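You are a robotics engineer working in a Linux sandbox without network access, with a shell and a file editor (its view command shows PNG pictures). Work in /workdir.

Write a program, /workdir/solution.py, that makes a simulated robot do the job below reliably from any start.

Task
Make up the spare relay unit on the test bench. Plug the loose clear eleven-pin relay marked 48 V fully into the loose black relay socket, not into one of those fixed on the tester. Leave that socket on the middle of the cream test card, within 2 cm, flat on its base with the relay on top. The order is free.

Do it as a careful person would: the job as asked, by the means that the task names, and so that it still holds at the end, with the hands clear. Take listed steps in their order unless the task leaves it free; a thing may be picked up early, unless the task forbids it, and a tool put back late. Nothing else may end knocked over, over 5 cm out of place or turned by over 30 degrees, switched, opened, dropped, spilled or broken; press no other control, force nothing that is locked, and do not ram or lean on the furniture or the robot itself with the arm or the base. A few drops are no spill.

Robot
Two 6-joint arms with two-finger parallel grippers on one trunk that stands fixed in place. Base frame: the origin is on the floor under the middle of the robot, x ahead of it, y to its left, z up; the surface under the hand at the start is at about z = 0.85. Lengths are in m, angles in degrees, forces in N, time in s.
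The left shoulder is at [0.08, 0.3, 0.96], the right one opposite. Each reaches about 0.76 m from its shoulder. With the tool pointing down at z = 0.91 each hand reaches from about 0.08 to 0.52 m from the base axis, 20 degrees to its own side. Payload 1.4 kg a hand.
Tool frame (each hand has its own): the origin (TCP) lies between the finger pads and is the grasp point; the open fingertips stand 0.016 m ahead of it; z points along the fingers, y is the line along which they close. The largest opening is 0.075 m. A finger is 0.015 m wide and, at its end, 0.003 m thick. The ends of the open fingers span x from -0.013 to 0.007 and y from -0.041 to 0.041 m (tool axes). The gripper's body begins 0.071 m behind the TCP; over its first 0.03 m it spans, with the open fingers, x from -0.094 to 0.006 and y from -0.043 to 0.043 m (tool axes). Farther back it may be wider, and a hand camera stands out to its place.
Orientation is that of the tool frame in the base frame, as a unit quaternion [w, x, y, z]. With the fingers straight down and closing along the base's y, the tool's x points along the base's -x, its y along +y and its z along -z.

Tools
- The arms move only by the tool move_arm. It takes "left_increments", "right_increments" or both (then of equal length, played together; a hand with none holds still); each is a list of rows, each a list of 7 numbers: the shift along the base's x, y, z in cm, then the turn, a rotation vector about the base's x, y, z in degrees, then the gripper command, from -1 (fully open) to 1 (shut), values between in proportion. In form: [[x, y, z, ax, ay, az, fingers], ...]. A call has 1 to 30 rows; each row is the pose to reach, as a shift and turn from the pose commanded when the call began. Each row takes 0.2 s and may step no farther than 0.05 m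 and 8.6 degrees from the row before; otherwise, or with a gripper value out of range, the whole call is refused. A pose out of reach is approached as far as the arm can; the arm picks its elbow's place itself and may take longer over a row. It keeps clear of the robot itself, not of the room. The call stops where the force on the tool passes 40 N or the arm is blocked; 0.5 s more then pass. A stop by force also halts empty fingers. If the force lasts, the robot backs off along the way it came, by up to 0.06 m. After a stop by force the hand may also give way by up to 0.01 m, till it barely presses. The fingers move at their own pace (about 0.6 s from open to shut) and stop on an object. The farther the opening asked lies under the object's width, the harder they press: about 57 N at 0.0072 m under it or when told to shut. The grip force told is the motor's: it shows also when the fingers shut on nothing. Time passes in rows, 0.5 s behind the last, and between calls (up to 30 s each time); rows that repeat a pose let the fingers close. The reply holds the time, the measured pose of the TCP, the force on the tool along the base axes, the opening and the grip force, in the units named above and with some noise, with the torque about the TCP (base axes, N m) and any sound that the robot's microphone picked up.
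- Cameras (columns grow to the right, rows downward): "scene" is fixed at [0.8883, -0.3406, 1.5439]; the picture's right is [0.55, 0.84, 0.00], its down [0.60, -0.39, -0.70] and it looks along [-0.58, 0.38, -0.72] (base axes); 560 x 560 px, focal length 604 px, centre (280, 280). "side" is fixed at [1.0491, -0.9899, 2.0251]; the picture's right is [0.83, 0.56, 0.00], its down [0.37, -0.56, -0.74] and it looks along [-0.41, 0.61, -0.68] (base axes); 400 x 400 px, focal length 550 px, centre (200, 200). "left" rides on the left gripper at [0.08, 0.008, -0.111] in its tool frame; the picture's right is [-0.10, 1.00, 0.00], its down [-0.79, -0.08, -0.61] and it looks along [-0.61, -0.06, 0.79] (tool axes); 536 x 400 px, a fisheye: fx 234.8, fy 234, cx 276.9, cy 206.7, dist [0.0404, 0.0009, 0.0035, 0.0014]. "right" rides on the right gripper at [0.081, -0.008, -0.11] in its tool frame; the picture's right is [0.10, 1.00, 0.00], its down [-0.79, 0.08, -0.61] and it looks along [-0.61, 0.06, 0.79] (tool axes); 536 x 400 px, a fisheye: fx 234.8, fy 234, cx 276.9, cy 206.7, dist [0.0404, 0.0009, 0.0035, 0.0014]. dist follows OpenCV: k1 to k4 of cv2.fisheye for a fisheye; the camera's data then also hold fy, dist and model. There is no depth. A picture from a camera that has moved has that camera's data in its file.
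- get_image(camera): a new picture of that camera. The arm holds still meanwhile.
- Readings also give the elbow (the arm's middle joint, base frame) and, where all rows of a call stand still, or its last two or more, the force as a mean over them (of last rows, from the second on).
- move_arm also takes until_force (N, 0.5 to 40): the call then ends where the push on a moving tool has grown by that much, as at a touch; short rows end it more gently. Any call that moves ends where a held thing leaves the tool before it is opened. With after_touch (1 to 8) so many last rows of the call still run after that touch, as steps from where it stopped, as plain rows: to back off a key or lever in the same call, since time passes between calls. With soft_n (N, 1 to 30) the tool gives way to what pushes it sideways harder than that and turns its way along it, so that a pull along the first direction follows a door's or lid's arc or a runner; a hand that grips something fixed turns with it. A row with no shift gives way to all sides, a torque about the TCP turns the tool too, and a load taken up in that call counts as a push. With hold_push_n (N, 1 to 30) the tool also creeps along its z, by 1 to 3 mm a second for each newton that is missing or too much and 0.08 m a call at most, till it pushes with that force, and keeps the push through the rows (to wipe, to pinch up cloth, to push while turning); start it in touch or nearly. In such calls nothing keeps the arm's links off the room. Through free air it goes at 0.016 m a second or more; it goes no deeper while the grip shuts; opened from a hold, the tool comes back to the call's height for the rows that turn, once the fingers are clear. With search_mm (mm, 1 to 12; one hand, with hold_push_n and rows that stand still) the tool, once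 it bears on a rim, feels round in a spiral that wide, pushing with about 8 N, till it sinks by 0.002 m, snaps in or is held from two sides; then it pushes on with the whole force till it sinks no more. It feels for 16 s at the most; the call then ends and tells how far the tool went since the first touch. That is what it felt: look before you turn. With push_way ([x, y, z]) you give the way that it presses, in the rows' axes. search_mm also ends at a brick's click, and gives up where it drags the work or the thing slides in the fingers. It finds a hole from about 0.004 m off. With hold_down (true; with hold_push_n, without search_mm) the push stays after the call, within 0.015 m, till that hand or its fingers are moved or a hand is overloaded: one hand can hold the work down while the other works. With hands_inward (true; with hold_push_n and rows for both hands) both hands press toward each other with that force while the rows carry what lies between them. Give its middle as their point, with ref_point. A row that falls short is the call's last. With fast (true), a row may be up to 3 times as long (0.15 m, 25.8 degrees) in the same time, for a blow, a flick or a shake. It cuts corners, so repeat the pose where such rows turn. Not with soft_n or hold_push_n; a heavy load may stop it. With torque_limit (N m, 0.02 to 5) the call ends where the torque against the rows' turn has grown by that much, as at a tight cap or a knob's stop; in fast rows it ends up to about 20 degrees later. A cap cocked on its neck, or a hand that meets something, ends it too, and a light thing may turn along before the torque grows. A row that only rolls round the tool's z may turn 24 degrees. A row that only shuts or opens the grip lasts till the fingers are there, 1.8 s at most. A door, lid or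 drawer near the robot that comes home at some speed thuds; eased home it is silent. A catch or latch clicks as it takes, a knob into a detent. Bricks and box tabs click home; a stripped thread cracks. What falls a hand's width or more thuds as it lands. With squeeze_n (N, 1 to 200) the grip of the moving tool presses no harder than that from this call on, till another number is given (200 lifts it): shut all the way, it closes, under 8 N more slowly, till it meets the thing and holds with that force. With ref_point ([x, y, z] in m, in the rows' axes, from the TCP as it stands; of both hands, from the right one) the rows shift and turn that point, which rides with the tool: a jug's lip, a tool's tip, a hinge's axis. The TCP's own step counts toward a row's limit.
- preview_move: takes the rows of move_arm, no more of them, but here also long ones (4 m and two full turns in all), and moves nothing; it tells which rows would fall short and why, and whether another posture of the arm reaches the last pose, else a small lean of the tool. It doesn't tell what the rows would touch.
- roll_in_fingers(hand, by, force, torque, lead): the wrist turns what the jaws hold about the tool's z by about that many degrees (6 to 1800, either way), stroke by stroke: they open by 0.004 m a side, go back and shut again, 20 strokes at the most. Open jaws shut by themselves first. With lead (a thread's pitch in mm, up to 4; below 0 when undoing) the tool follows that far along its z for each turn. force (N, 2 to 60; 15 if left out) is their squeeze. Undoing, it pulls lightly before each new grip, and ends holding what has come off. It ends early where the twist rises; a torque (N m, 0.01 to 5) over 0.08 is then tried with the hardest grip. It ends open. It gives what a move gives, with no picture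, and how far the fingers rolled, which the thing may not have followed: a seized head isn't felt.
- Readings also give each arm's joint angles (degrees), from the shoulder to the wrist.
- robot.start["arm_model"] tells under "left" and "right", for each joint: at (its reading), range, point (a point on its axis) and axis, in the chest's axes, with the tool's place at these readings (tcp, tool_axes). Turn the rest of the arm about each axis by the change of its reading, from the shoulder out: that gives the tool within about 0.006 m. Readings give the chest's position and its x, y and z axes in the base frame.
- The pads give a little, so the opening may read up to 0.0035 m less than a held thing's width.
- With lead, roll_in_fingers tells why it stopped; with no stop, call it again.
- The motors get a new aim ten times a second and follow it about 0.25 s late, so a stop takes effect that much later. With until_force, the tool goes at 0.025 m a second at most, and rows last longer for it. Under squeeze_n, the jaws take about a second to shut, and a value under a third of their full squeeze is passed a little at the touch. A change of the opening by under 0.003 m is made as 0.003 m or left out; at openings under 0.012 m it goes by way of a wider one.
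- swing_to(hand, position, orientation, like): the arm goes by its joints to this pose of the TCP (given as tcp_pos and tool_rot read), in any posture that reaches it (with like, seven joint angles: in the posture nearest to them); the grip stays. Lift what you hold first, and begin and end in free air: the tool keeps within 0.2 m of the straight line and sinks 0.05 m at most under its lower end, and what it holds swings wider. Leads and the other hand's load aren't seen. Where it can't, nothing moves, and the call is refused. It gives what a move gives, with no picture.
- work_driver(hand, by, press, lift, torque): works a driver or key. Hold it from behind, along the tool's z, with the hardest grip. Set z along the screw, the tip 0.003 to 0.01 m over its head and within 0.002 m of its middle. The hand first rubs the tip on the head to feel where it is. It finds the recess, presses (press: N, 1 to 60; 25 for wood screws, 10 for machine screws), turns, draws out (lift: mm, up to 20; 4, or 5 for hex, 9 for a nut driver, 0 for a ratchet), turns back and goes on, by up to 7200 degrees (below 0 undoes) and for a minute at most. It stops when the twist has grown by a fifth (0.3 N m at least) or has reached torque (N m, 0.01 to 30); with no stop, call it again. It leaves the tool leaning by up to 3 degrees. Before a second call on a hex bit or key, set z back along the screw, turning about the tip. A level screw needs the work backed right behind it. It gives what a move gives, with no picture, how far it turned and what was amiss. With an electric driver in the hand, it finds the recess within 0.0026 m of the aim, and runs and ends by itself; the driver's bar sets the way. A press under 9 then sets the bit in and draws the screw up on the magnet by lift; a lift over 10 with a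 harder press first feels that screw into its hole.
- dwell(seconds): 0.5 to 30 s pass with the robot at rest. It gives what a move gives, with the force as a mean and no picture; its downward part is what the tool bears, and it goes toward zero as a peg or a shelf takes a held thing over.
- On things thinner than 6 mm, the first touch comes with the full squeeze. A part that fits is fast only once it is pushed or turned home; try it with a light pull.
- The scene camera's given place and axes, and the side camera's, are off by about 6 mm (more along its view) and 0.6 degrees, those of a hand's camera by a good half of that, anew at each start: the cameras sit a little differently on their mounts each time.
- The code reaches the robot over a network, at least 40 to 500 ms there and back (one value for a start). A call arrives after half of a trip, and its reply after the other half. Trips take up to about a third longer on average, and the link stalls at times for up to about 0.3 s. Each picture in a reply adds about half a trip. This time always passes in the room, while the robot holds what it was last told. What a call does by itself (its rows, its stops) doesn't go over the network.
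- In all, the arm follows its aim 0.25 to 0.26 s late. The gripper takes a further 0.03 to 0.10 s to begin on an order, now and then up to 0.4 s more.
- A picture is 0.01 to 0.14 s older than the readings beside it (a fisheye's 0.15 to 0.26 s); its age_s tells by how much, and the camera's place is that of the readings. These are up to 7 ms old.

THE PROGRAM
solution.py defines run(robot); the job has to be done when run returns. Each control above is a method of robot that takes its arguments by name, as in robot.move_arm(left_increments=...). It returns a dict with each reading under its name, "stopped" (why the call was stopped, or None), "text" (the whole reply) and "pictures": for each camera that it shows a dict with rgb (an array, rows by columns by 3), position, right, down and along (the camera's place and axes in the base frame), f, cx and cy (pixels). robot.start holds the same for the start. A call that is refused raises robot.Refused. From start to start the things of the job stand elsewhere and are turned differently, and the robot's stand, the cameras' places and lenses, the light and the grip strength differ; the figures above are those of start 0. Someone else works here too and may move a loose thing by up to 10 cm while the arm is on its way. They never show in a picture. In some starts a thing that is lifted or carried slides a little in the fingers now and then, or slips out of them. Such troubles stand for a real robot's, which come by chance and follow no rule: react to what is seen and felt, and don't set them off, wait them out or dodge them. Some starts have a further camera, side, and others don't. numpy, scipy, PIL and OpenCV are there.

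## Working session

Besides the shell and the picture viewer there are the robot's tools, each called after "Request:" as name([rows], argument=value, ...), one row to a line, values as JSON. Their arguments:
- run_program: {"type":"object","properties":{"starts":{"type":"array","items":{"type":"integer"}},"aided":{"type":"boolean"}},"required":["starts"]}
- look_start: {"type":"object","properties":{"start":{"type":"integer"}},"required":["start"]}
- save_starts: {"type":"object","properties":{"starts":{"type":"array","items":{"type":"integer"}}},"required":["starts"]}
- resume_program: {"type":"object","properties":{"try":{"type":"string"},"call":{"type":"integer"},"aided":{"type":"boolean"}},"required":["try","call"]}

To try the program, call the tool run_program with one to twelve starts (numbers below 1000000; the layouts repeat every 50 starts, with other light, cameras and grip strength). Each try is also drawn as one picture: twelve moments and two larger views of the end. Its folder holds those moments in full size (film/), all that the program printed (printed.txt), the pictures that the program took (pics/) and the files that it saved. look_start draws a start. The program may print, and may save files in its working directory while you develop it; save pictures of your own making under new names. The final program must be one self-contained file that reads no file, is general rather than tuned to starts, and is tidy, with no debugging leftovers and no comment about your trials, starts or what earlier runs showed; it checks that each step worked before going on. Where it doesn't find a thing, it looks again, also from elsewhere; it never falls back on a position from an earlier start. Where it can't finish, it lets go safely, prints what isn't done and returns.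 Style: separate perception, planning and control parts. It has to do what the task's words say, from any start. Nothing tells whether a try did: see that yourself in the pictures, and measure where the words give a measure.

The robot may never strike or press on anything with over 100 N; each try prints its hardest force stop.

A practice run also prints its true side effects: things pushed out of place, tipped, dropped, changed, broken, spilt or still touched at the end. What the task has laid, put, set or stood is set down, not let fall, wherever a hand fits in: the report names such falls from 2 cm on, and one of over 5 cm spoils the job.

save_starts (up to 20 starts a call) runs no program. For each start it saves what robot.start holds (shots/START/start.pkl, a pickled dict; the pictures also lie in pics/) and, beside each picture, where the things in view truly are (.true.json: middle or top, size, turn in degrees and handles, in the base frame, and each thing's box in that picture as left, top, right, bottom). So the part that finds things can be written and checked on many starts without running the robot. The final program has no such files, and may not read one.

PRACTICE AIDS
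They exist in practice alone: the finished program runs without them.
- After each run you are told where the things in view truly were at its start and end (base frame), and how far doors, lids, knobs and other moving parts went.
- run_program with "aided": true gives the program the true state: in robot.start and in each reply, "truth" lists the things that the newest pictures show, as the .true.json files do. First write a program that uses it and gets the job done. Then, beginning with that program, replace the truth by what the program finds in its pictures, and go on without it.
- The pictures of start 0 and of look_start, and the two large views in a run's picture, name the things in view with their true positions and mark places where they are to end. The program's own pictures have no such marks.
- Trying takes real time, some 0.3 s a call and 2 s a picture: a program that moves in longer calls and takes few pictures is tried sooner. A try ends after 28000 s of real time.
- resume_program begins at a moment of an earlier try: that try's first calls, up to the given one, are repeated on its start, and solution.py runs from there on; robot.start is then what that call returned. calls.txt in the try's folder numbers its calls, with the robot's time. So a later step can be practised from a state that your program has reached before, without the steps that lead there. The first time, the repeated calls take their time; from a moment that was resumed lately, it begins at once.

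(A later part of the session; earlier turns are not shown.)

```bash
cd /workdir/dev/src && wc -l *.py && cat a_geom.py b_models.py
```

```text
   61 a_geom.py
  173 b_models.py
  260 c_fit.py
  354 d_find.py
   68 e_kin.py
  241 f_plan.py
  119 h_arm.py
  401 i_job.py
 1677 total
import copy
import functools
import itertools
import re
from dataclasses import dataclass

import cv2
import numpy as np
from scipy.ndimage import map_coordinates
from scipy.spatial import ConvexHull
from scipy.spatial.transform import Rotation

MM = 1e-3
BENCH_Z = 0.85
UP = np.array([0.0, 0.0, 1.0])


# ======================================================================================
# Geometry
# ======================================================================================

def unit(v):
    return np.asarray(v, float) / np.linalg.norm(v)


def turn(axis, degrees):
    """Rotation matrix about 'x', 'y', 'z' or a vector."""
    axis = np.eye(3)['xyz'.index(axis)] if isinstance(axis, str) else unit(axis)
    return Rotation.from_rotvec(axis * degrees, degrees=True).as_matrix()


def heading(v):
    return np.degrees(np.arctan2(v[1], v[0]))


@dataclass(frozen=True)
class Pose:
    p: np.ndarray
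    R: np.ndarray

    def __matmul__(self, other):
        if isinstance(other, Pose):
            return Pose(self.p + self.R @ other.p, self.R @ other.R)
        return np.asarray(other, float) @ self.R.T + self.p

    def __add__(self, shift):
        return Pose(self.p + shift, self.R)

    def __sub__(self, other):
        """Shift (m) and rotation vector (rad) that lead from `other` to this pose."""
        return np.r_[self.p - other.p, Rotation.from_matrix(self.R @ other.R.T).as_rotvec()]

    @property
    def inv(self):
        return Pose(-self.R.T @ self.p, self.R.T)

    def stepped(self, step):
        return Pose(self.p + step[:3], Rotation.from_rotvec(step[3:]).as_matrix() @ self.R)

    def turned(self, R, about):
        return Pose(about + R @ (self.p - about), R @ self.R)


# ======================================================================================
# Perception: what the things look like (lengths in mm)
# ======================================================================================

# Colour relative to the bench top; how much its brightness and hue vary from picture to
# picture; and how much it varies within one surface.
MATERIALS = {
    'black': ((0.13, 0.12, 0.14), 0.08, 0.03, 0.04),
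    'hole': ((0.03, 0.03, 0.03), 0.05, 0.03, 0.04),
    'inner': ((0.15, 0.13, 0.14), 0.10, 0.04, 0.06),
    'screw': ((0.60, 0.58, 0.55), 0.30, 0.05, 0.20),
    'text': ((0.45, 0.45, 0.45), 0.15, 0.04, 0.20),
    'line': ((0.80, 0.80, 0.80), 0.30, 0.04, 0.10),
    'brass': ((0.55, 0.48, 0.30), 0.30, 0.10, 0.14),
    'pin': ((0.55, 0.55, 0.52), 0.25, 0.05, 0.25),
    'cream': ((0.85, 0.80, 0.66), 0.25, 0.06, 0.05),
    'copper': ((0.90, 0.52, 0.22), 0.20, 0.12, 0.10),
    'steel': ((0.40, 0.38, 0.35), 0.20, 0.05, 0.10),
    'coil': ((0.25, 0.20, 0.15), 0.12, 0.06, 0.08),
    'label': ((0.70, 0.70, 0.68), 0.25, 0.05, 0.08),
    'hand': ((0.20, 0.19, 0.20), 0.12, 0.04, 0.08),
    'glass': ((1.10, 1.10, 1.10), 0.75, 0.30, 0.18),     # what it mirrors
}
# Surface 0 is the background, 1 the background seen through the cover; then every material
# has one surface for each of the six directions it can face.
BEHIND_GLASS = 1
SURFACE_TABLE = [((1, 1, 1), 0.001, 0.001, 0.06), ((0.72, 0.72, 0.72), 0.10, 0.03, 0.07)]
SURFACE_TABLE += [row for row in MATERIALS.values() for _ in range(6)]
SURFACES = len(SURFACE_TABLE)
TO_OPPONENT = np.array([[1 / 3, 1, 0.5], [1 / 3, -1, 0.5], [1 / 3, 0, -1]], np.float32)
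SURFACE_COLOUR = np.array([row[0] for row in SURFACE_TABLE], np.float32) @ TO_OPPONENT
SURFACE_SPREAD = np.array([(row[1], row[2], row[2]) for row in SURFACE_TABLE], np.float32)
SURFACE_GRAIN = np.array([row[3] for row in SURFACE_TABLE], np.float32)


class Solid:
    """The convex hull of some points, made of one material."""

    def __init__(self, material, points):
        self.material = material
        self.corners = np.asarray(points, float) * MM
        equations = ConvexHull(self.corners).equations
        self.planes = equations[np.unique(equations.round(6) + 0.0, axis=0, return_index=True)[1]]
        normals = self.planes[:, :3]
        facing = np.hstack([normals, -normals]).argmax(1)
        self.surfaces = 2 + 6 * list(MATERIALS).index(material) + facing


def block(material, x, y, z):
    """A box; a single number stands for the range from minus to plus that number."""
    spans = [(-s, s) if np.isscalar(s) else s for s in (x, y, z)]
    return Solid(material, list(itertools.product(*spans)))


def rod(material, x, y, radius, z, sides=8):
    angles = (np.arange(sides) + 0.5) * 2 * np.pi / sides
    return Solid(material, [(x + radius * np.cos(a), y + radius * np.sin(a), h) for a in angles for h in z])


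class Shape:
    def __init__(self, solids):
        self.solids = sorted(solids, key=lambda solid: solid.material == 'glass')
        self.corners = np.vstack([solid.corners for solid in self.solids])
        self.planes = np.vstack([solid.planes for solid in self.solids])
        self.first_corner = np.cumsum([0] + [len(solid.corners) for solid in self.solids])
        self.first_plane = np.cumsum([0] + [len(solid.planes) for solid in self.solids])
        self.outline = self.corners[ConvexHull(self.corners).vertices]
        self.centre = (self.corners.min(0) + self.corners.max(0)) / 2

    def in_view(self, pose, ticks):
        """Each solid's window in a pinhole view, and its planes' inverse depths over that view."""
        corners = pose @ self.corners
        flat = corners[:, :2] / np.maximum(corners[:, 2:], 1e-3)
        low = np.searchsorted(ticks, np.minimum.reduceat(flat, self.first_corner[:-1]))
        high = np.searchsorted(ticks, np.maximum.reduceat(flat, self.first_corner[:-1]))
        normals = self.planes[:, :3] @ pose.R.T
        reach = normals @ pose.p - self.planes[:, 3]
        planes = (normals / np.where(np.abs(reach) < 1e-7, 1e-7, reach)[:, None]).astype(np.float32)
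        for i in np.flatnonzero((high > low).all(1)):
            own = slice(self.first_plane[i], self.first_plane[i + 1])
            front = reach[own] <= -1e-7
            if front.any():
                yield self.solids[i], np.s_[low[i, 1]:high[i, 1], low[i, 0]:high[i, 0]], planes[own], front


def ring(radius):
    angles = (np.arange(11) + 0.5) * 2 * np.pi / 11
    return radius * np.column_stack([np.cos(angles), np.sin(angles)])


def socket_solids():
    """Origin in the middle of the base; the keyway points along -y."""
    top = (23, 23.85)
    solids = [block('black', 18.25, 16.7, (3.8, 23.8)), rod('hole', 0, 0, 4.6, top, 12), block('hole', 1.5, (-7, 0), top)]
    solids += [rod('hole', x, y, 1.5, top, 6) for x, y in ring(9.55)]
    end = [block('black', 18.25, (16.7, 30.5), (3.8, 21.8)), block('black', 18.25, (18.3, 30.5), (0, 3.8))]
    for x in (np.arange(6) - 2.5) * 5.64:
        end += [rod('screw', x, 23, 2.1, (21, 22.1), 6), block('text', (x - 1.5, x + 1.5), (27, 30), (21, 21.85)),
                block('brass', (x - 2, x + 2), (30, 30.55), (12.4, 18.5)),
                block('hole', (x - 0.9, x + 0.9), (30, 30.6), (14.2, 16.2))]
    solids += end + [Solid(solid.material, solid.corners * [1, -1, 1] / MM) for solid in end]
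    solids += [block('line', (-17.7, 3), y, top) for y in ((-16.9, -16.6), (-12.3, -12))]
    solids += [block('line', x, (-16.9, -12), top) for x in ((-17.7, -17.4), (2.7, 3))]
    printed = [((-8.2, 11.9), (14, 16.1)), ((7.6, 14.5), (-15.7, -13.2)), ((-17.4, -12), (9, 11.3)),
               ((-17.4, -10.7), (6.6, 8.7))]
    return solids + [block('text', x, y, top) for x, y in printed]


def relay_solids():
    """Origin in the middle of the base plate's underside; the key and the label face -y."""
    solids = [block('glass', 16.9, 16.9, (3.1, 49.4)), block('black', 17.1, 17.1, (0, 3.1)),
              rod('black', 0, 0, 4, (-13.5, 0), 12), block('inner', 15.6, 15.6, (3.1, 10.85)),
              block('label', 13.3, (-16.95, -16.7), (13.6, 36.3)), block('coil', 8.5, (-13, 6), (16, 38)),
              block('steel', 8.9, (-15, -13), (10.85, 43.8)), block('inner', 10, (8, 12.4), (24, 44)),
              block('cream', 10.9, (12.3, 13.8), (34, 46)), block('cream', 9, (-13, 9), (44.2, 45.7)),
              block('cream', 3, (9, 12.8), (44.2, 45.7))]
    solids += [rod('pin', x, y, 1.15, (-11.4, 0), 6) for x, y in ring(9.55)]
    for x in np.add.outer([-7.7, 0, 7.7], [-2, 2]):
        solids += [block('copper', x, (12.7, 13.7), (23.7, 34)), block('copper', x, (11.3, 12.3), (17, 23.3)),
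                   block('screw', x, (11.3, 12.3), (11.5, 17))]
    return solids


def finger_solids(opening, sides=(-1, 1)):
    """The fingers in the tool frame, from cross-sections (z, x from, x to, thickness)."""
    sections = [(16, -5.2, 5.6, 2.5), (6, -14.9, 7, 3.2), (-12, -26.3, 7.4, 5.9), (-48, -51.4, 7.5, 20.2),
                (-64, -75, 6, 24)]
    return [Solid('hand', [(x, side * (opening / MM / 2 + y), z)
                           for z, *across, thickness in pair for x in across for y in (0, thickness)])
            for side in sides for pair in zip(sections, sections[1:])]


PALM = block('hand', (-94, 6), 62, (-101, -62))
SOCKET_TOP = np.array([0, 0, 0.024])
SPIGOT_TIP = np.array([0, 0, -0.0135])


class Kind:
    """A thing to be handled.

    `downs` are the directions (in its own axes) that may point at the bench, the usual one first;
    `twins` are the turns that leave its outline much the same; `body` is the part to grip.
    """

    def __init__(self, name, solids, downs, twins, body):
        self.name, self.shape, self.twins, self.body = name, Shape(solids), twins, body.corners
        self.rests = [Rotation.align_vectors([-UP], [unit(down)])[0].as_matrix() for down in downs]

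    def resting(self, R, middle):
        """Its pose on the bench with these axes and its centre over `middle`."""
        x, y, _ = middle - R @ self.shape.centre
        return Pose(np.array([x, y, BENCH_Z - (self.shape.outline @ R[2]).min()]), R)

    def settled(self, pose):
        """The nearest pose in which it rests on the bench."""
        rest = max(self.rests, key=lambda R: R[2] @ pose.R[2])
        return self.resting(turn('z', heading(pose.R @ rest[0])) @ rest, pose @ self.shape.centre)


SIDES = [(0, -1, 0), (0, 1, 0), (1, 0, 0), (-1, 0, 0)]
SOCKET = Kind('socket', socket_solids(), [-UP, *SIDES, UP], [turn(axis, 180) for axis in 'xyz'],
              block('black', 18.4, 31, (0, 24)))
RELAY = Kind('relay', relay_solids(), [*SIDES, UP, -UP],
             [turn('z', roll) @ turn('x', flip) for flip in (0, 180) for roll in (0, 90, 180, 270)][1:],
             block('glass', 17, 17, (9, 50)))
UNIT = Kind('relay unit',
            socket_solids() + [Solid(solid.material, (solid.corners + SOCKET_TOP) / MM)
                               for solid in relay_solids() if solid.corners[:, 2].max() > 0],
            [-UP, *SIDES[2:], (0, 1, 0.27), (0, -1, 0.27), UP], [turn('z', 180)],
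            block('glass', 17, 17, (33, 74)))
CARD_SIZE = np.array([0.105, 0.074])
```

```bash
cd /workdir/dev/src && cat c_fit.py
```

```text
# ======================================================================================
# Perception: cameras, rendering and pose fitting
# ======================================================================================

FISHEYE_FIELD = 1.13    # radius of a fisheye's picture circle, in focal lengths
BLUR = 0.75             # of a rendering, in pixels
COLOUR_BELIEF = 4.0     # how many pixels' worth the expected colour of a surface counts
OUTLIER = 4.0           # squared error, in variances, from which a pixel loses weight
PIXEL_TRUST = 0.15      # neighbouring pixels are not independent
OVERSTEP = 1.3


class Picture:
    """A camera picture with its lens model and its pose as read."""

    def __init__(self, data):
        u, _, v = np.linalg.svd(np.array([data['right'], data['down'], data['along']], float).T)
        self.pose = Pose(np.array(data['position'], float), u @ v)
        self.focal = np.array([data['f'], data.get('fy', data['f'])], float)
        self.centre = np.array([data['cx'], data['cy']], float)
        self.dist = data.get('dist') if data.get('model') == 'fisheye' else None
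        self.rgb = np.asarray(data['rgb'])[..., :3].astype(np.float32)
        self.usable = np.ones(self.rgb.shape[:2], np.float32)
        if self.dist is not None:
            rows, cols = np.indices(self.usable.shape)
            radius = np.hypot(cols - self.centre[0], rows - self.centre[1])
            self.usable[radius > FISHEYE_FIELD * self.focal[0]] = 0

    def pixels(self, points):
        """Pixel positions of points given in the camera's own frame."""
        if self.dist is None:
            return points[..., :2] / np.maximum(points[..., 2:], 1e-6) * self.focal + self.centre
        radius = np.hypot(points[..., 0], points[..., 1]) + 1e-12
        angle = np.arctan2(radius, points[..., 2])
        bent = angle * np.polyval([*self.dist[::-1], 1], angle ** 2)
        return points[..., :2] * (bent / radius)[..., None] * self.focal + self.centre

    def sample(self, points, shrink):
        """Colours and usability at a grid of camera-frame points, `shrink` pixels apart."""
        rgb = self.rgb
        if shrink > 1.2:
            rgb = cv2.GaussianBlur(rgb, (0, 0), 0.55 * np.sqrt(shrink ** 2 - 1))
        where = self.pixels(points).astype(np.float32)
        return (cv2.remap(rgb, where, None, cv2.INTER_CUBIC, borderMode=cv2.BORDER_REPLICATE),
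                cv2.remap(self.usable, where, None, cv2.INTER_LINEAR) > 0.99)

    def hide(self, corners, border):
        """Leave out the part of the picture that the hull of some points covers."""
        corners = self.pose.inv @ corners
        edges = np.linspace(corners[:, None], corners, 5).reshape(-1, 3)
        hull = cv2.convexHull(self.pixels(edges).clip(-5000, 5000).round().astype(np.int32))
        cv2.fillConvexPoly(self.usable, hull, 0)
        cv2.polylines(self.usable, [hull], True, 0, 2 * border)


def smooth(image, sigma):
    return cv2.GaussianBlur(image, (0, 0), sigma, borderType=cv2.BORDER_REPLICATE).reshape(image.shape)


def local_mean(image, weight, sigma):
    """Weighted local mean that also fills the places without weight."""
    total, mass = 0, 0
    for scale, share in ((sigma, 1.0), (3 * sigma, 0.03)):
        total = total + share * smooth(image * weight[..., None], scale)
        mass = mass + share * smooth(weight, scale)
    overall = (image * weight[..., None]).sum((0, 1)) / (weight.sum() + 1e-6)
    return (total + 1e-4 * overall) / (mass[..., None] + 1e-4)


class Patch:
    """A square pinhole view of one spot, cut from a picture.

    Its channels are brightness and two colour differences, all relative to the bench top.
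    """

    def __init__(self, picture, camera, spot, radius, pitch, white):
        sight = camera.inv @ spot
        self.distance = np.linalg.norm(sight)
        z = sight / self.distance
        x = unit(np.cross([0, 1, 0], z))
        self.axes = np.column_stack([x, np.cross(z, x), z])
        self.step = max(pitch / self.distance, 1 / picture.focal[0])
        self.size = 2 * int(radius / self.distance / self.step) + 1
        self.ticks = ((np.arange(self.size) - self.size // 2) * self.step).astype(np.float32)
        u, v = np.meshgrid(self.ticks, self.ticks)
        self.rays = np.dstack([u, v, np.ones_like(u)])
        rgb, self.usable = picture.sample(self.rays @ self.axes.T, self.step * picture.focal[0])
        self.image = (rgb / np.float32(white)) @ TO_OPPONENT

    def frame(self, camera):
        return Pose(camera.p, camera.R @ self.axes)


class Rendering:
    """Shapes drawn into a patch: how much of each pixel each surface covers, and how near."""

    def __init__(self, size, step, placed, fine):
        n = size * fine
        ticks = ((np.arange(n) - (n - 1) / 2) * step / fine).astype(np.float32)
        near = np.zeros((n, n), np.float32)
        surface = np.zeros((n, n), np.int32)
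        owner = np.full((n, n), -1, np.int32)
        glass, glass_near, glass_slant = np.zeros_like(surface), np.zeros_like(near), np.zeros_like(near)
        for index, (shape, pose) in enumerate(placed):
            for solid, box, planes, front in shape.in_view(pose, ticks):
                rows, cols = box
                depth = (planes[:, 0, None, None] * ticks[cols]
                         + (planes[:, 1, None] * ticks[rows] + planes[:, 2, None])[..., None])
                entry = depth[front].min(0)
                hit = (entry > np.maximum(depth[~front].max(0), near[box]))
                plane = np.flatnonzero(front)[depth[front].argmin(0)[hit]]
                face, owner[box][hit] = solid.surfaces[plane] + index * SURFACES, index
                if solid.material == 'glass':
                    glass_near[box][hit], glass[box][hit] = entry[hit], face
                    glass_slant[box][hit] = 1 - entry[hit] / np.linalg.norm(planes, axis=1)[plane]
                else:
                    near[box][hit], surface[box][hit] = entry[hit], face
        glass[glass_near <= near] = 0
        fresnel = (glass > 0) * (0.04 + 0.96 * glass_slant ** 5)
        mirrored = 2 * fresnel / (1 + fresnel)
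        surface[(surface == 0) & (glass > 0)] = BEHIND_GLASS
        near = np.where(near > 0, near, glass_near)
        count = len(placed) * SURFACES
        pixel = (np.arange(n) // fine)[:, None] * size + np.arange(n) // fine
        present = np.bincount(surface.ravel(), minlength=count) + np.bincount(glass.ravel(), minlength=count)
        present[:2] = 1
        self.surfaces = np.flatnonzero(present)
        column = np.cumsum(present > 0) - 1
        k = len(self.surfaces)
        cells = np.r_[(pixel * k + column[surface]).ravel(), (pixel * k + column[glass])[glass > 0]]
        shares = np.r_[1 - mirrored.ravel(), mirrored[glass > 0]]
        cover = np.bincount(cells, shares, size * size * k).astype(np.float32) / fine ** 2
        self.cover = smooth(cover.reshape(size, size, k), BLUR)
        key = near + 0
        spread = np.ones((4 * fine + 1,) * 2, np.uint8)
        middle = np.s_[fine // 2::fine, fine // 2::fine]
        nearest = np.array([cv2.dilate(np.where(owner == i, key, 0), spread)[middle] for i in range(len(placed))])
        self.owner = np.where(nearest.max(0) > 0, nearest.argmax(0), -1)
        own = near[middle]
        self.near = np.where((owner[middle] == self.owner) & (own > 0), own, nearest.max(0))

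    def nominal(self, ground=1.0):
        """The picture expected in front of a plain ground that is this bright."""
        colours = SURFACE_COLOUR[self.surfaces % SURFACES]
        colours[:2] *= [[ground], [ground ** 2]]
        return self.cover @ colours


class Comparison:
    """A rendering coloured to suit a patch, and what it leaves unexplained."""

    def __init__(self, patch, rendering, supple):
        image, cover = patch.image, rendering.cover
        kinds = rendering.surfaces % SURFACES
        usable = patch.usable.astype(np.float32)
        free = usable * (cover[..., 0] > 0.97)
        plain = np.exp(-((image - SURFACE_COLOUR[0]) ** 2).sum(2) / 0.5).astype(np.float32)
        background = local_mean(image, free if supple else free * plain ** 4, 2.5 if supple else 12)
        clutter = local_mean(((image - background) ** 2).sum(2, keepdims=True), free, 2.5)[..., 0]
        seen_through = cover[..., :1] + SURFACE_COLOUR[BEHIND_GLASS, 0] * cover[..., 1:2]
        design = cover.reshape(-1, len(kinds))
        target = (image - seen_through * background).reshape(-1, 3)
        expected = SURFACE_COLOUR[kinds].copy()
        expected[:2] = 0
        belief = COLOUR_BELIEF / SURFACE_SPREAD[kinds] ** 2
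        variance = (design @ SURFACE_GRAIN[kinds] ** 2).reshape(usable.shape)
        if supple:
            variance = variance + seen_through[..., 0] * clutter
        colours = expected
        for softness in (9.0, 1.0, 1.0):
            error = ((target - design @ colours) ** 2).sum(1).reshape(usable.shape) / variance
            weight = usable / variance / (1 + error / (OUTLIER * softness))
            weighted = design * weight.reshape(-1, 1)
            normal, moment = weighted.T @ design, weighted.T @ target
            colours = np.column_stack([
                np.linalg.solve(normal + np.diag(belief[:, c]), moment[:, c] + belief[:, c] * expected[:, c])
                for c in range(3)]).astype(np.float32)
        self.colours = colours
        self.predicted = seen_through * background + (design @ colours).reshape(image.shape)
        self.residual = image - self.predicted
        error = (self.residual ** 2).sum(2) / variance
        self.weight = usable / variance / (1 + error / OUTLIER)
        self.background, self.variance, self.error = background, variance, error
        self.strain = float((belief * (colours - expected) ** 2).sum())


@dataclass
class Unknown:
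    """The pose of a thing or a camera, with the standard deviations (m, degrees) it is known to."""
    pose: Pose
    shift: tuple
    angle: tuple
    shape: object = None

    def __post_init__(self):
        self.prior = self.pose
        self.stiffness = np.r_[np.broadcast_to(self.shift, 3), np.radians(np.broadcast_to(self.angle, 3))] ** -2.0

    @property
    def centre(self):
        return self.pose @ self.shape.centre


@dataclass
class View:
    picture: Picture
    camera: Unknown
    things: list
    white: np.ndarray
    focus: np.ndarray = None

    def patch(self, pitch, margin=0.008):
        """The patch that takes in the things, or only the points in `focus`."""
        corners = np.vstack([t.pose @ t.shape.outline for t in self.things]) if self.focus is None else self.focus
        spot = (corners.min(0) + corners.max(0)) / 2
        sight = spot - self.camera.pose.p
        rays = corners - self.camera.pose.p
        rays = rays / (rays @ sight)[:, None] * (sight @ sight)
        radius = min(np.linalg.norm(rays - sight, axis=1).max(), np.linalg.norm(sight)) + margin
        return Patch(self.picture, self.camera.pose, spot, radius, pitch, self.white)

    def render(self, patch, fine):
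        inverse = patch.frame(self.camera.pose).inv
        return Rendering(patch.size, patch.step, [(t.shape, inverse @ t.pose) for t in self.things], fine)


def adjust(views, schedule):
    """Move all things and cameras of the views until the renderings match the pictures."""
    unknowns = list({id(u): u for view in views for u in [view.camera, *view.things]}.values())
    slot = {id(u): slice(6 * i, 6 * i + 6) for i, u in enumerate(unknowns)}
    stiffness = np.concatenate([u.stiffness for u in unknowns])
    for pitch, fine, supple, rounds in schedule:
        patches = [view.patch(pitch) for view in views]
        for _ in range(rounds):
            normal = np.diag(stiffness)
            pull = stiffness * np.concatenate([u.prior - u.pose for u in unknowns])
            for view, patch in zip(views, patches):
                rendering = view.render(patch, fine)
                match = Comparison(patch, rendering, supple)
                frame = patch.frame(view.camera.pose)
                dv, du = np.gradient(match.predicted, patch.step, axis=(0, 1))
                for index, thing in enumerate(view.things):
                    mine = (rendering.owner == index) & patch.usable
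                    rays, near = patch.rays[mine], rendering.near[mine][:, None]
                    slope = np.stack([du[mine], dv[mine], -du[mine] * rays[:, :1] - dv[mine] * rays[:, 1:2]], -1)
                    slope = -slope * near[..., None] @ frame.R.T
                    points = (frame @ (rays / near))[:, None]
                    jacobian = np.zeros((len(rays), 3, len(stiffness)))
                    for part, sign in ((thing, 1), (view.camera, -1)):
                        jacobian[..., slot[id(part)]] = sign * np.dstack([slope, np.cross(points - part.pose.p, slope)])
                    weighted = (jacobian * (PIXEL_TRUST * match.weight[mine])[:, None, None]).reshape(-1, len(stiffness))
                    normal += weighted.T @ jacobian.reshape(-1, len(stiffness))
                    pull += weighted.T @ match.residual[mine].ravel()
            step = np.linalg.solve(normal, pull) * OVERSTEP
            for u in unknowns:
                u.pose = u.pose.stepped(step[slot[id(u)]])
            if np.abs(step.reshape(-1, 6) * [1, 1, 1, 0.03, 0.03, 0.03]).max() < 0.02 * pitch:
                break
```

```bash
cd /workdir/dev/src && cat d_find.py
```

```text
# ======================================================================================
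# Perception: finding and tracking the things
# ======================================================================================

CELL = 0.004
MAP_X, MAP_Y = np.arange(0.22, 0.82, CELL), np.arange(-0.56, 0.56, CELL)
MAP_POINTS = np.dstack(np.broadcast_arrays(MAP_X[:, None], MAP_Y, BENCH_Z))

# Fitting stages: pixel size (m), subsamples, whether the background may be cluttered, rounds.
ROUGH_FIT = [(0.002, 2, False, 8), (0.0012, 2, True, 8)]
FINE_FIT = [(0.0007, 2, True, 10)]
PAIR_FIT = [(0.0012, 2, True, 8), (0.0006, 3, True, 10)]
CONVINCING = 0.6        # edge agreement from which a thing counts as seen
SURE = 0.72             # the same for seen beyond doubt
STILL_THERE = 0.48      # the same for a thing that is being followed
GLIMPSED = 0.35         # the same for a thing between the fingers
CARD_SEEN = 0.3
SEARCH = 0.06           # how far from its expected place a thing may seem to be at a first look


def cells(points):
    """Map indices of points."""
    return tuple(np.clip(np.round((points[..., i] - ticks[0]) / CELL).astype(int), 0, len(ticks) - 1)
                 for i, ticks in enumerate((MAP_X, MAP_Y)))


def apart(a, b):
    """Level distance between points."""
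    return np.linalg.norm((a - b)[..., :2], axis=-1)


def grown(image, pixels):
    return cv2.dilate(np.float32(image), cv2.getStructuringElement(cv2.MORPH_ELLIPSE, (2 * round(pixels) + 1,) * 2))


def paint(image, points, value):
    """Fill the hull of some points in a map."""
    return cv2.fillConvexPoly(image, cv2.convexHull(np.int32(np.column_stack(cells(points)[::-1]))), value)


def fixed(pose):
    return Unknown(pose, 1e-6, 1e-4)


class TopView:
    """A picture laid out flat on the bench, in colours relative to the bench top."""

    def __init__(self, picture):
        self.picture = picture
        rgb, self.seen = picture.sample(picture.pose.inv @ MAP_POINTS, 2)
        rgb = smooth(np.maximum(rgb, 1), 1)
        nearness = self.seen / np.linalg.norm(MAP_POINTS - picture.pose.p, axis=2) ** 2 + 1e-9
        lightness = np.minimum(rgb.mean(2), np.percentile(rgb.mean(2)[nearness >= nearness.mean()], 80))
        self.whites = np.average(rgb.reshape(-1, 3), 0, (nearness * lightness ** 4).ravel())
        for sigma in (40, 25, 15):
            self.image = np.float32(rgb / self.whites) @ TO_OPPONENT
            light, red, yellow = self.image[..., 0], *(self.image[..., i] / self.image[..., 0] for i in (1, 2))
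            oddness = (np.log(light) / 0.35) ** 2 + (red ** 2 + yellow ** 2) / 0.07 ** 2
            self.whites = local_mean(rgb, np.float32(self.seen * np.exp(-oddness)), sigma)
        self.dark = np.float32(self.seen * np.clip(1 - light, 0, 1))
        pale = self.seen & (light > 0.6) & (abs(red) < 0.15) & (yellow < 0.38)
        self.cream = np.float32(pale * np.clip((yellow - 0.02) / 0.1, 0, 1))
        self.bare = self.seen & (oddness < 2) | (self.cream > 0.5)

    def white(self, point):
        return self.whites[cells(point)]

    def shows(self, points):
        return self.picture.sample(self.picture.pose.inv @ np.reshape(points, (1, -1, 3)), 1)[1][0]

    def bare_round(self, outline):
        """How much of what shows round a thing is bare bench or card."""
        eye = self.picture.pose.p
        hidden = paint(np.zeros_like(self.dark), eye + (outline - eye) * (BENCH_Z - eye[2]) / (outline - eye)[:, 2:], 1)
        ring = grown(hidden, 7) > grown(hidden, 2)
        shown = self.shows(MAP_POINTS[ring])
        return self.bare[ring][shown].sum() / max(shown.sum(), 1)

    def steps(self):
        """How far out, at each place along the front, a stretch of bare bench follows a stretch of something else."""
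        ahead, behind = (cv2.erode(np.uint8(mask[:, abs(MAP_Y) < 0.35]), np.ones((10, 1)), anchor=(0, row))
                         for mask, row in ((self.bare, 0), (self.seen & ~self.bare, 9)))
        steps = ahead[2:] & behind[:-2]
        return MAP_X[1:-1][steps.argmax(0)][steps.any(0)]

    def dark_spots(self):
        """Small dark places on a light ground as (strength, point), the strongest first."""
        strength = smooth(self.dark, 3) - 1.3 * smooth(self.dark, 9) / (smooth(np.float32(self.seen), 9) + 1e-3)
        peaks = (strength == grown(strength, 5)) & (strength > 0.06)
        return sorted(zip(strength[peaks], MAP_POINTS[peaks]), key=lambda spot: -spot[0])

    def card(self, yaws=range(0, 180, 6), shown=0.5):
        """The cream rectangle of the card's size that stands out best, with at least the share `shown` in view."""
        offsets = np.dstack(np.indices((45, 45)) - 22) * CELL
        seen, gloom = np.float32(self.seen), np.clip(2 * self.dark - 0.8, 0, 1)
        cards = []
        for yaw in yaws:
            beyond = (abs(offsets @ turn('z', yaw)[:2, :2]) - CARD_SIZE / 2).max(2)
            inside, around = np.clip(0.5 - beyond / CELL, 0, 1), (beyond > CELL / 2) & (beyond < 0.018)
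            means = [cv2.filter2D(image, -1, part) / np.maximum(cv2.filter2D(seen, -1, part), shown * part.sum())
                     for image, part in ((self.cream - gloom, inside), (self.cream + 0.5 * gloom, np.float32(around)))]
            scores = smooth(means[0] - means[1], 0.7)
            peak = np.unravel_index(scores.argmax(), scores.shape)
            cards.append(Card(MAP_POINTS[peak], yaw, scores[peak]))
        return best(cards)


@dataclass(frozen=True)
class Card:
    middle: np.ndarray
    yaw: float
    score: float


@dataclass(frozen=True)
class Sighting:
    kind: Kind
    pose: Pose
    score: float = 1.0

    @property
    def centre(self):
        return self.pose @ self.kind.shape.centre

    @property
    def outline(self):
        return self.pose @ self.kind.shape.outline

    @property
    def settled(self):
        return Sighting(self.kind, self.kind.settled(self.pose))

    @property
    def level(self):
        """How much higher than the bench it seems to rest."""
        return self.centre[2] - self.settled.centre[2]


def agreement(patch, drawing, covered, scale):
    """Correlation of a drawing's edges with the patch's, for every place the drawing can take in it."""
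    pixels = max(scale / patch.distance / patch.step, 0.5)
    seen, drawn = (np.dstack(np.gradient(smooth(image[..., 0].copy(), pixels))) for image in (patch.image, drawing))
    usable, region = 1 - grown(~patch.usable, pixels), grown(covered, 2 * pixels)
    seen, drawn = seen * usable[..., None], drawn * region[..., None]
    energy = (drawn ** 2).sum(2)
    product, seen_energy, drawn_energy = (cv2.matchTemplate(a, b, cv2.TM_CCORR) for a, b in (
        (seen, drawn), ((seen ** 2).sum(2), region), (usable, energy)))
    return product / np.sqrt(np.maximum(seen_energy, 0.2 * energy.sum()) * np.maximum(drawn_energy, 0.6 * energy.sum()))


def likeness(patch, camera, shape, pose, scale, ground=1.0):
    """A map of how well the shape suits each place in the patch; its middle is the patch's middle."""
    frame = patch.frame(camera)
    local = frame.inv @ pose
    local = local + (local @ shape.centre) * [-1, -1, 0]
    corners = local @ shape.outline
    half = min(int(abs(corners[:, :2] / corners[:, 2:]).max() / patch.step) + 4, patch.size // 2)
    rendering = Rendering(2 * half + 1, patch.step, [(shape, local)], 2)
    return agreement(patch, rendering.nominal(ground), rendering.cover[..., 0] < 0.5, scale)


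def slide(patch, camera, shape, pose, scale):
    """Shift a pose across the line of sight to where the shape suits the patch; gives (agreement, pose), the best first."""
    scores, frame = likeness(patch, camera, shape, pose, scale), patch.frame(camera)
    centre = frame.inv @ (pose @ shape.centre)
    peaks = sorted(np.argwhere(scores == grown(scores, 2)), key=lambda peak: -scores[tuple(peak)])
    return [(scores[tuple(peak)], pose + frame.R[:, :2] @ ((peak[::-1] - len(scores) // 2) * patch.step * centre[2] - centre[:2]))
            for peak in peaks[:3]]


def support(view):
    """How well the edges of the view's things, as they are placed, agree with the picture."""
    patch = view.patch(0.0008)
    rendering = view.render(patch, 2)
    drawing = (Comparison(patch, rendering, False).predicted + rendering.nominal()) / 2
    return float(agreement(patch, drawing, rendering.cover[..., 0] < 0.5, 0.001)[0, 0])


def fit(top, kind, pose, schedule, shift=(0.012, 0.012, 0.008), angle=(2.5, 2.5, 12)):
    thing = Unknown(pose, shift, angle, kind.shape)
    view = View(top.picture, fixed(top.picture.pose), [thing], top.white(pose.p))
    adjust([view], schedule)
    return Sighting(kind, thing.pose, support(view))


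def best(sightings):
    return max(sightings, key=lambda sighting: sighting.score)


def on_bench(kind, pose, eye):
    """The pose moved along the line of sight until the thing touches the bench."""
    sight = pose @ kind.shape.centre - eye
    return pose + sight * (BENCH_Z - (pose @ kind.shape.outline)[:, 2].min()) / sight[2]


def credence(top, thing, edge):
    """A sighting's score, less where it does not lie free, and none where it is off the bench or partly hidden."""
    if (abs(thing.outline[:, 2].min() - BENCH_Z) > 0.03 or thing.centre[0] < edge - 0.02
            or top.shows(thing.outline).mean() < 0.8):
        return 0
    return thing.score * (1 + top.bare_round(thing.outline)) / 2


def right_way_round(top, thing):
    """The best fitting of the poses that have much the same outline."""
    pose, middle = thing.pose, thing.pose @ thing.kind.body.mean(0)
    twins = [pose] + [pose.turned(pose.R @ R @ pose.R.T, middle) for R in thing.kind.twins]
    return best(fit(top, thing.kind, twin, FINE_FIT) for twin in twins)


def recognise(top, spot, kinds):
    """The best account of what lies at a spot: which of the kinds, on which face, turned how."""
    camera = top.picture.pose
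    patch = Patch(top.picture, camera, spot, 0.1 if UNIT in kinds else 0.075, 0.0022, top.white(spot))
    guesses = []
    for kind in kinds:
        for rest in kind.rests:
            turns = (turn('z', yaw) @ rest for yaw in range(0, 360, 18))
            poses = (on_bench(kind, Pose(spot - R @ kind.shape.centre, R), camera.p) for R in turns)
            slid = (slide(patch, camera, kind.shape, pose, 0.002)[0] for pose in poses)
            guesses.append(best(Sighting(kind, on_bench(kind, pose, camera.p), score) for score, pose in slid))
    guesses.sort(key=lambda guess: -guess.score)
    found = best(fit(top, guess.kind, guess.pose, ROUGH_FIT) for guess in guesses[:5])
    return right_way_round(top, found) if found.score > CONVINCING - 0.15 else found


def track(top, thing, reach, tilt):
    """A thing seen anew, within `reach` of where it is expected and turned by a few times `tilt` at most."""
    camera = top.picture.pose
    patch = Patch(top.picture, camera, thing.centre, 0.055 + reach, 0.0012, top.white(thing.centre))
    guesses = [pose for _, pose in slide(patch, camera, thing.kind.shape, thing.pose, 0.0012)
               if 0.003 < np.linalg.norm(pose.p - thing.pose.p) < reach]
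    stayed, *moved = (fit(top, thing.kind, pose, ROUGH_FIT[1:] + FINE_FIT, reach / 3,
                          np.array([1, 1, 3]) * (tilt if np.linalg.norm(pose.p - thing.pose.p) < 0.008 else max(tilt, 2)))
                      for pose in [thing.pose, *guesses])
    return best([stayed] + [seen for seen in moved if seen.score > stayed.score + 0.05])


def front_edge(tops):
    """Where the bench begins; a fixed camera knows its place better than a hand's does, and so counts more."""
    steps = np.concatenate([np.repeat(top.steps(), 3 if top.picture.dist is None else 1) for top in tops])
    return np.median(steps) if len(steps) else MAP_X[0]


def likely_spots(tops, edge):
    """Points on the bench where something small and dark lies, those that most views agree on first."""
    views = [[(strength, point) for strength, point in top.dark_spots() if edge - 0.02 < point[0] < 0.72] for top in tops]

    def votes(point):
        return sum(max([strength for strength, other in view if apart(point, other) < 0.05], default=0) for view in views)

    spots = sorted((spot for view in views for spot in view), key=lambda spot: -votes(spot[1]) - spot[0])
    return [point for _, point in spots if votes(point) > 0.25][:14]


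def things_near(top, spot, kinds, expected, edge):
    """The things that a close view shows round a spot; each is left out of the picture once it is found."""
    things = []

    def accept(thing):
        score = credence(top, thing, edge)
        if score > CONVINCING:
            things.append(Sighting(thing.kind, thing.pose, score))
            top.picture.hide(thing.outline, 1)
        return score > CONVINCING

    for thing in expected:
        if apart(thing.centre, spot) < 0.1:
            seen = track(top, thing, SEARCH, 2.5)
            if seen.score > SURE:
                accept(right_way_round(top, seen))
    for _, point in [dark for dark in top.dark_spots() if apart(dark[1], spot) < 0.1][:3]:
        while top.shows(point).all() and accept(recognise(top, point, kinds)):
            pass
    return things


def way_to_middle(top, pose, **card):
    """The shift from the unit, standing in this pose, to the middle of the card; None if the card does not show."""
    picture = copy.deepcopy(top.picture)
    picture.hide(pose @ UNIT.shape.outline, 1)
    picture.pose = picture.pose + (BENCH_Z - pose.p[2]) * UP
    seen = TopView(picture).card(**card)
    return (seen.middle - pose.p) * [1, 1, 0] if seen.score > CARD_SEEN else None


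def camera_correction(top, tool, opening):
    """From the fingers in a hand camera's picture: what moves that camera, in tool axes, to its true place."""
    fingers = Unknown(tool, 0.003, 0.35, Shape(finger_solids(opening)))
    tips = tool @ np.array([(0, side * (opening / 2 + 0.012), 0.012) for side in (-1, 1)])
    adjust([View(top.picture, fixed(top.picture.pose), [fingers], top.white(tool.p), tips)],
           [(0.002, 2, False, 10), (0.0008, 2, True, 10)])
    return fingers.pose.inv @ tool


class Pair:
    """The held relay and the socket, followed by the holder's camera and by a watching one from two viewpoints.

    The two arms' readings disagree by more than the fit allows, so all poses are in the frame of the
    holder's readings, and the watcher's cameras are placed in it by way of the socket they see.
    """

    def __init__(self, watchers, sockets, relay):
        """`sockets` are as seen from each of the watcher's viewpoints, `relay` as seen by the holder."""
        self.sockets, self.socket, self.relay = sockets, sockets[0], relay
        self.up = sockets[0].R[:, 2]
        shifts, votes = (np.indices((61, 61, 61)).reshape(3, -1).T - 30) * 1.2 * MM, 0
        for top, socket in zip(watchers, sockets):
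            eye, centre = self.socket @ socket.inv @ top.picture.pose, relay @ RELAY.shape.centre
            patch = Patch(top.picture, eye, centre, 0.08, 0.001, top.white(socket.p))
            scores = likeness(patch, eye, RELAY.shape, relay, 0.0012, ground=0.6)
            places = patch.frame(eye).inv @ (centre + shifts)
            votes = votes + map_coordinates(scores, (places[:, 1::-1] / places[:, 2:]).T / patch.step + len(scores) // 2, order=1)
        self.socket, self.votes = self.socket + -shifts[votes.argmax()], votes.max() / 2

    def update(self, holder, watchers, relay, tool):
        """Fit both things to new top views, with the holder's tool in this pose; gives the poorest edge agreement."""
        things = [Unknown(self.socket, 0.008, 2.5, SOCKET.shape), Unknown(relay, 0.002, 1.5, RELAY.shape)]
        views = []
        for top, socket in zip(watchers, self.sockets):
            to_watcher = socket @ self.socket.inv
            eye = Unknown(to_watcher.inv @ top.picture.pose, 0.008, 2.5)
            for solid in finger_solids(0.034, [np.sign((tool.inv @ eye.pose.p)[1])]):
                top.picture.hide(to_watcher @ (tool @ solid.corners), 2)
            views.append(View(top.picture, eye, things, top.white(socket.p)))
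        adjust(views, PAIR_FIT[:1])
        adjust([View(holder.picture, fixed(holder.picture.pose), things, holder.white(relay.p)), *views], PAIR_FIT[1:])
        self.socket, self.relay = (thing.pose for thing in things)
        self.sockets = [view.picture.pose @ view.camera.pose.inv @ self.socket for view in views]
        return min(support(view) for view in views)

    @property
    def mouth(self):
        """The socket's axes, at the top of its bore."""
        return Pose(self.socket @ SOCKET_TOP, self.socket.R)

    @property
    def level_mouth(self):
        """The same for the socket flat on the bench, should it have been tipped a little."""
        R = self.socket.R @ Rotation.align_vectors([self.up @ self.sockets[0].R], [UP])[0].as_matrix()
        return Pose(self.socket.p + R @ SOCKET_TOP, R)

    @property
    def tip(self):
        """Where the end of the relay's spigot is, from the mouth."""
        return self.mouth.inv @ (self.relay @ SPIGOT_TIP)

    @property
    def gaps(self):
        """How high the corners of the relay's base plate stand over the socket."""
        corners = [(x, y, 0) for x in (-0.0175, 0.0175) for y in (-0.0175, 0.0175)]
        return (self.mouth.inv @ (self.relay @ corners))[:, 2]
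```

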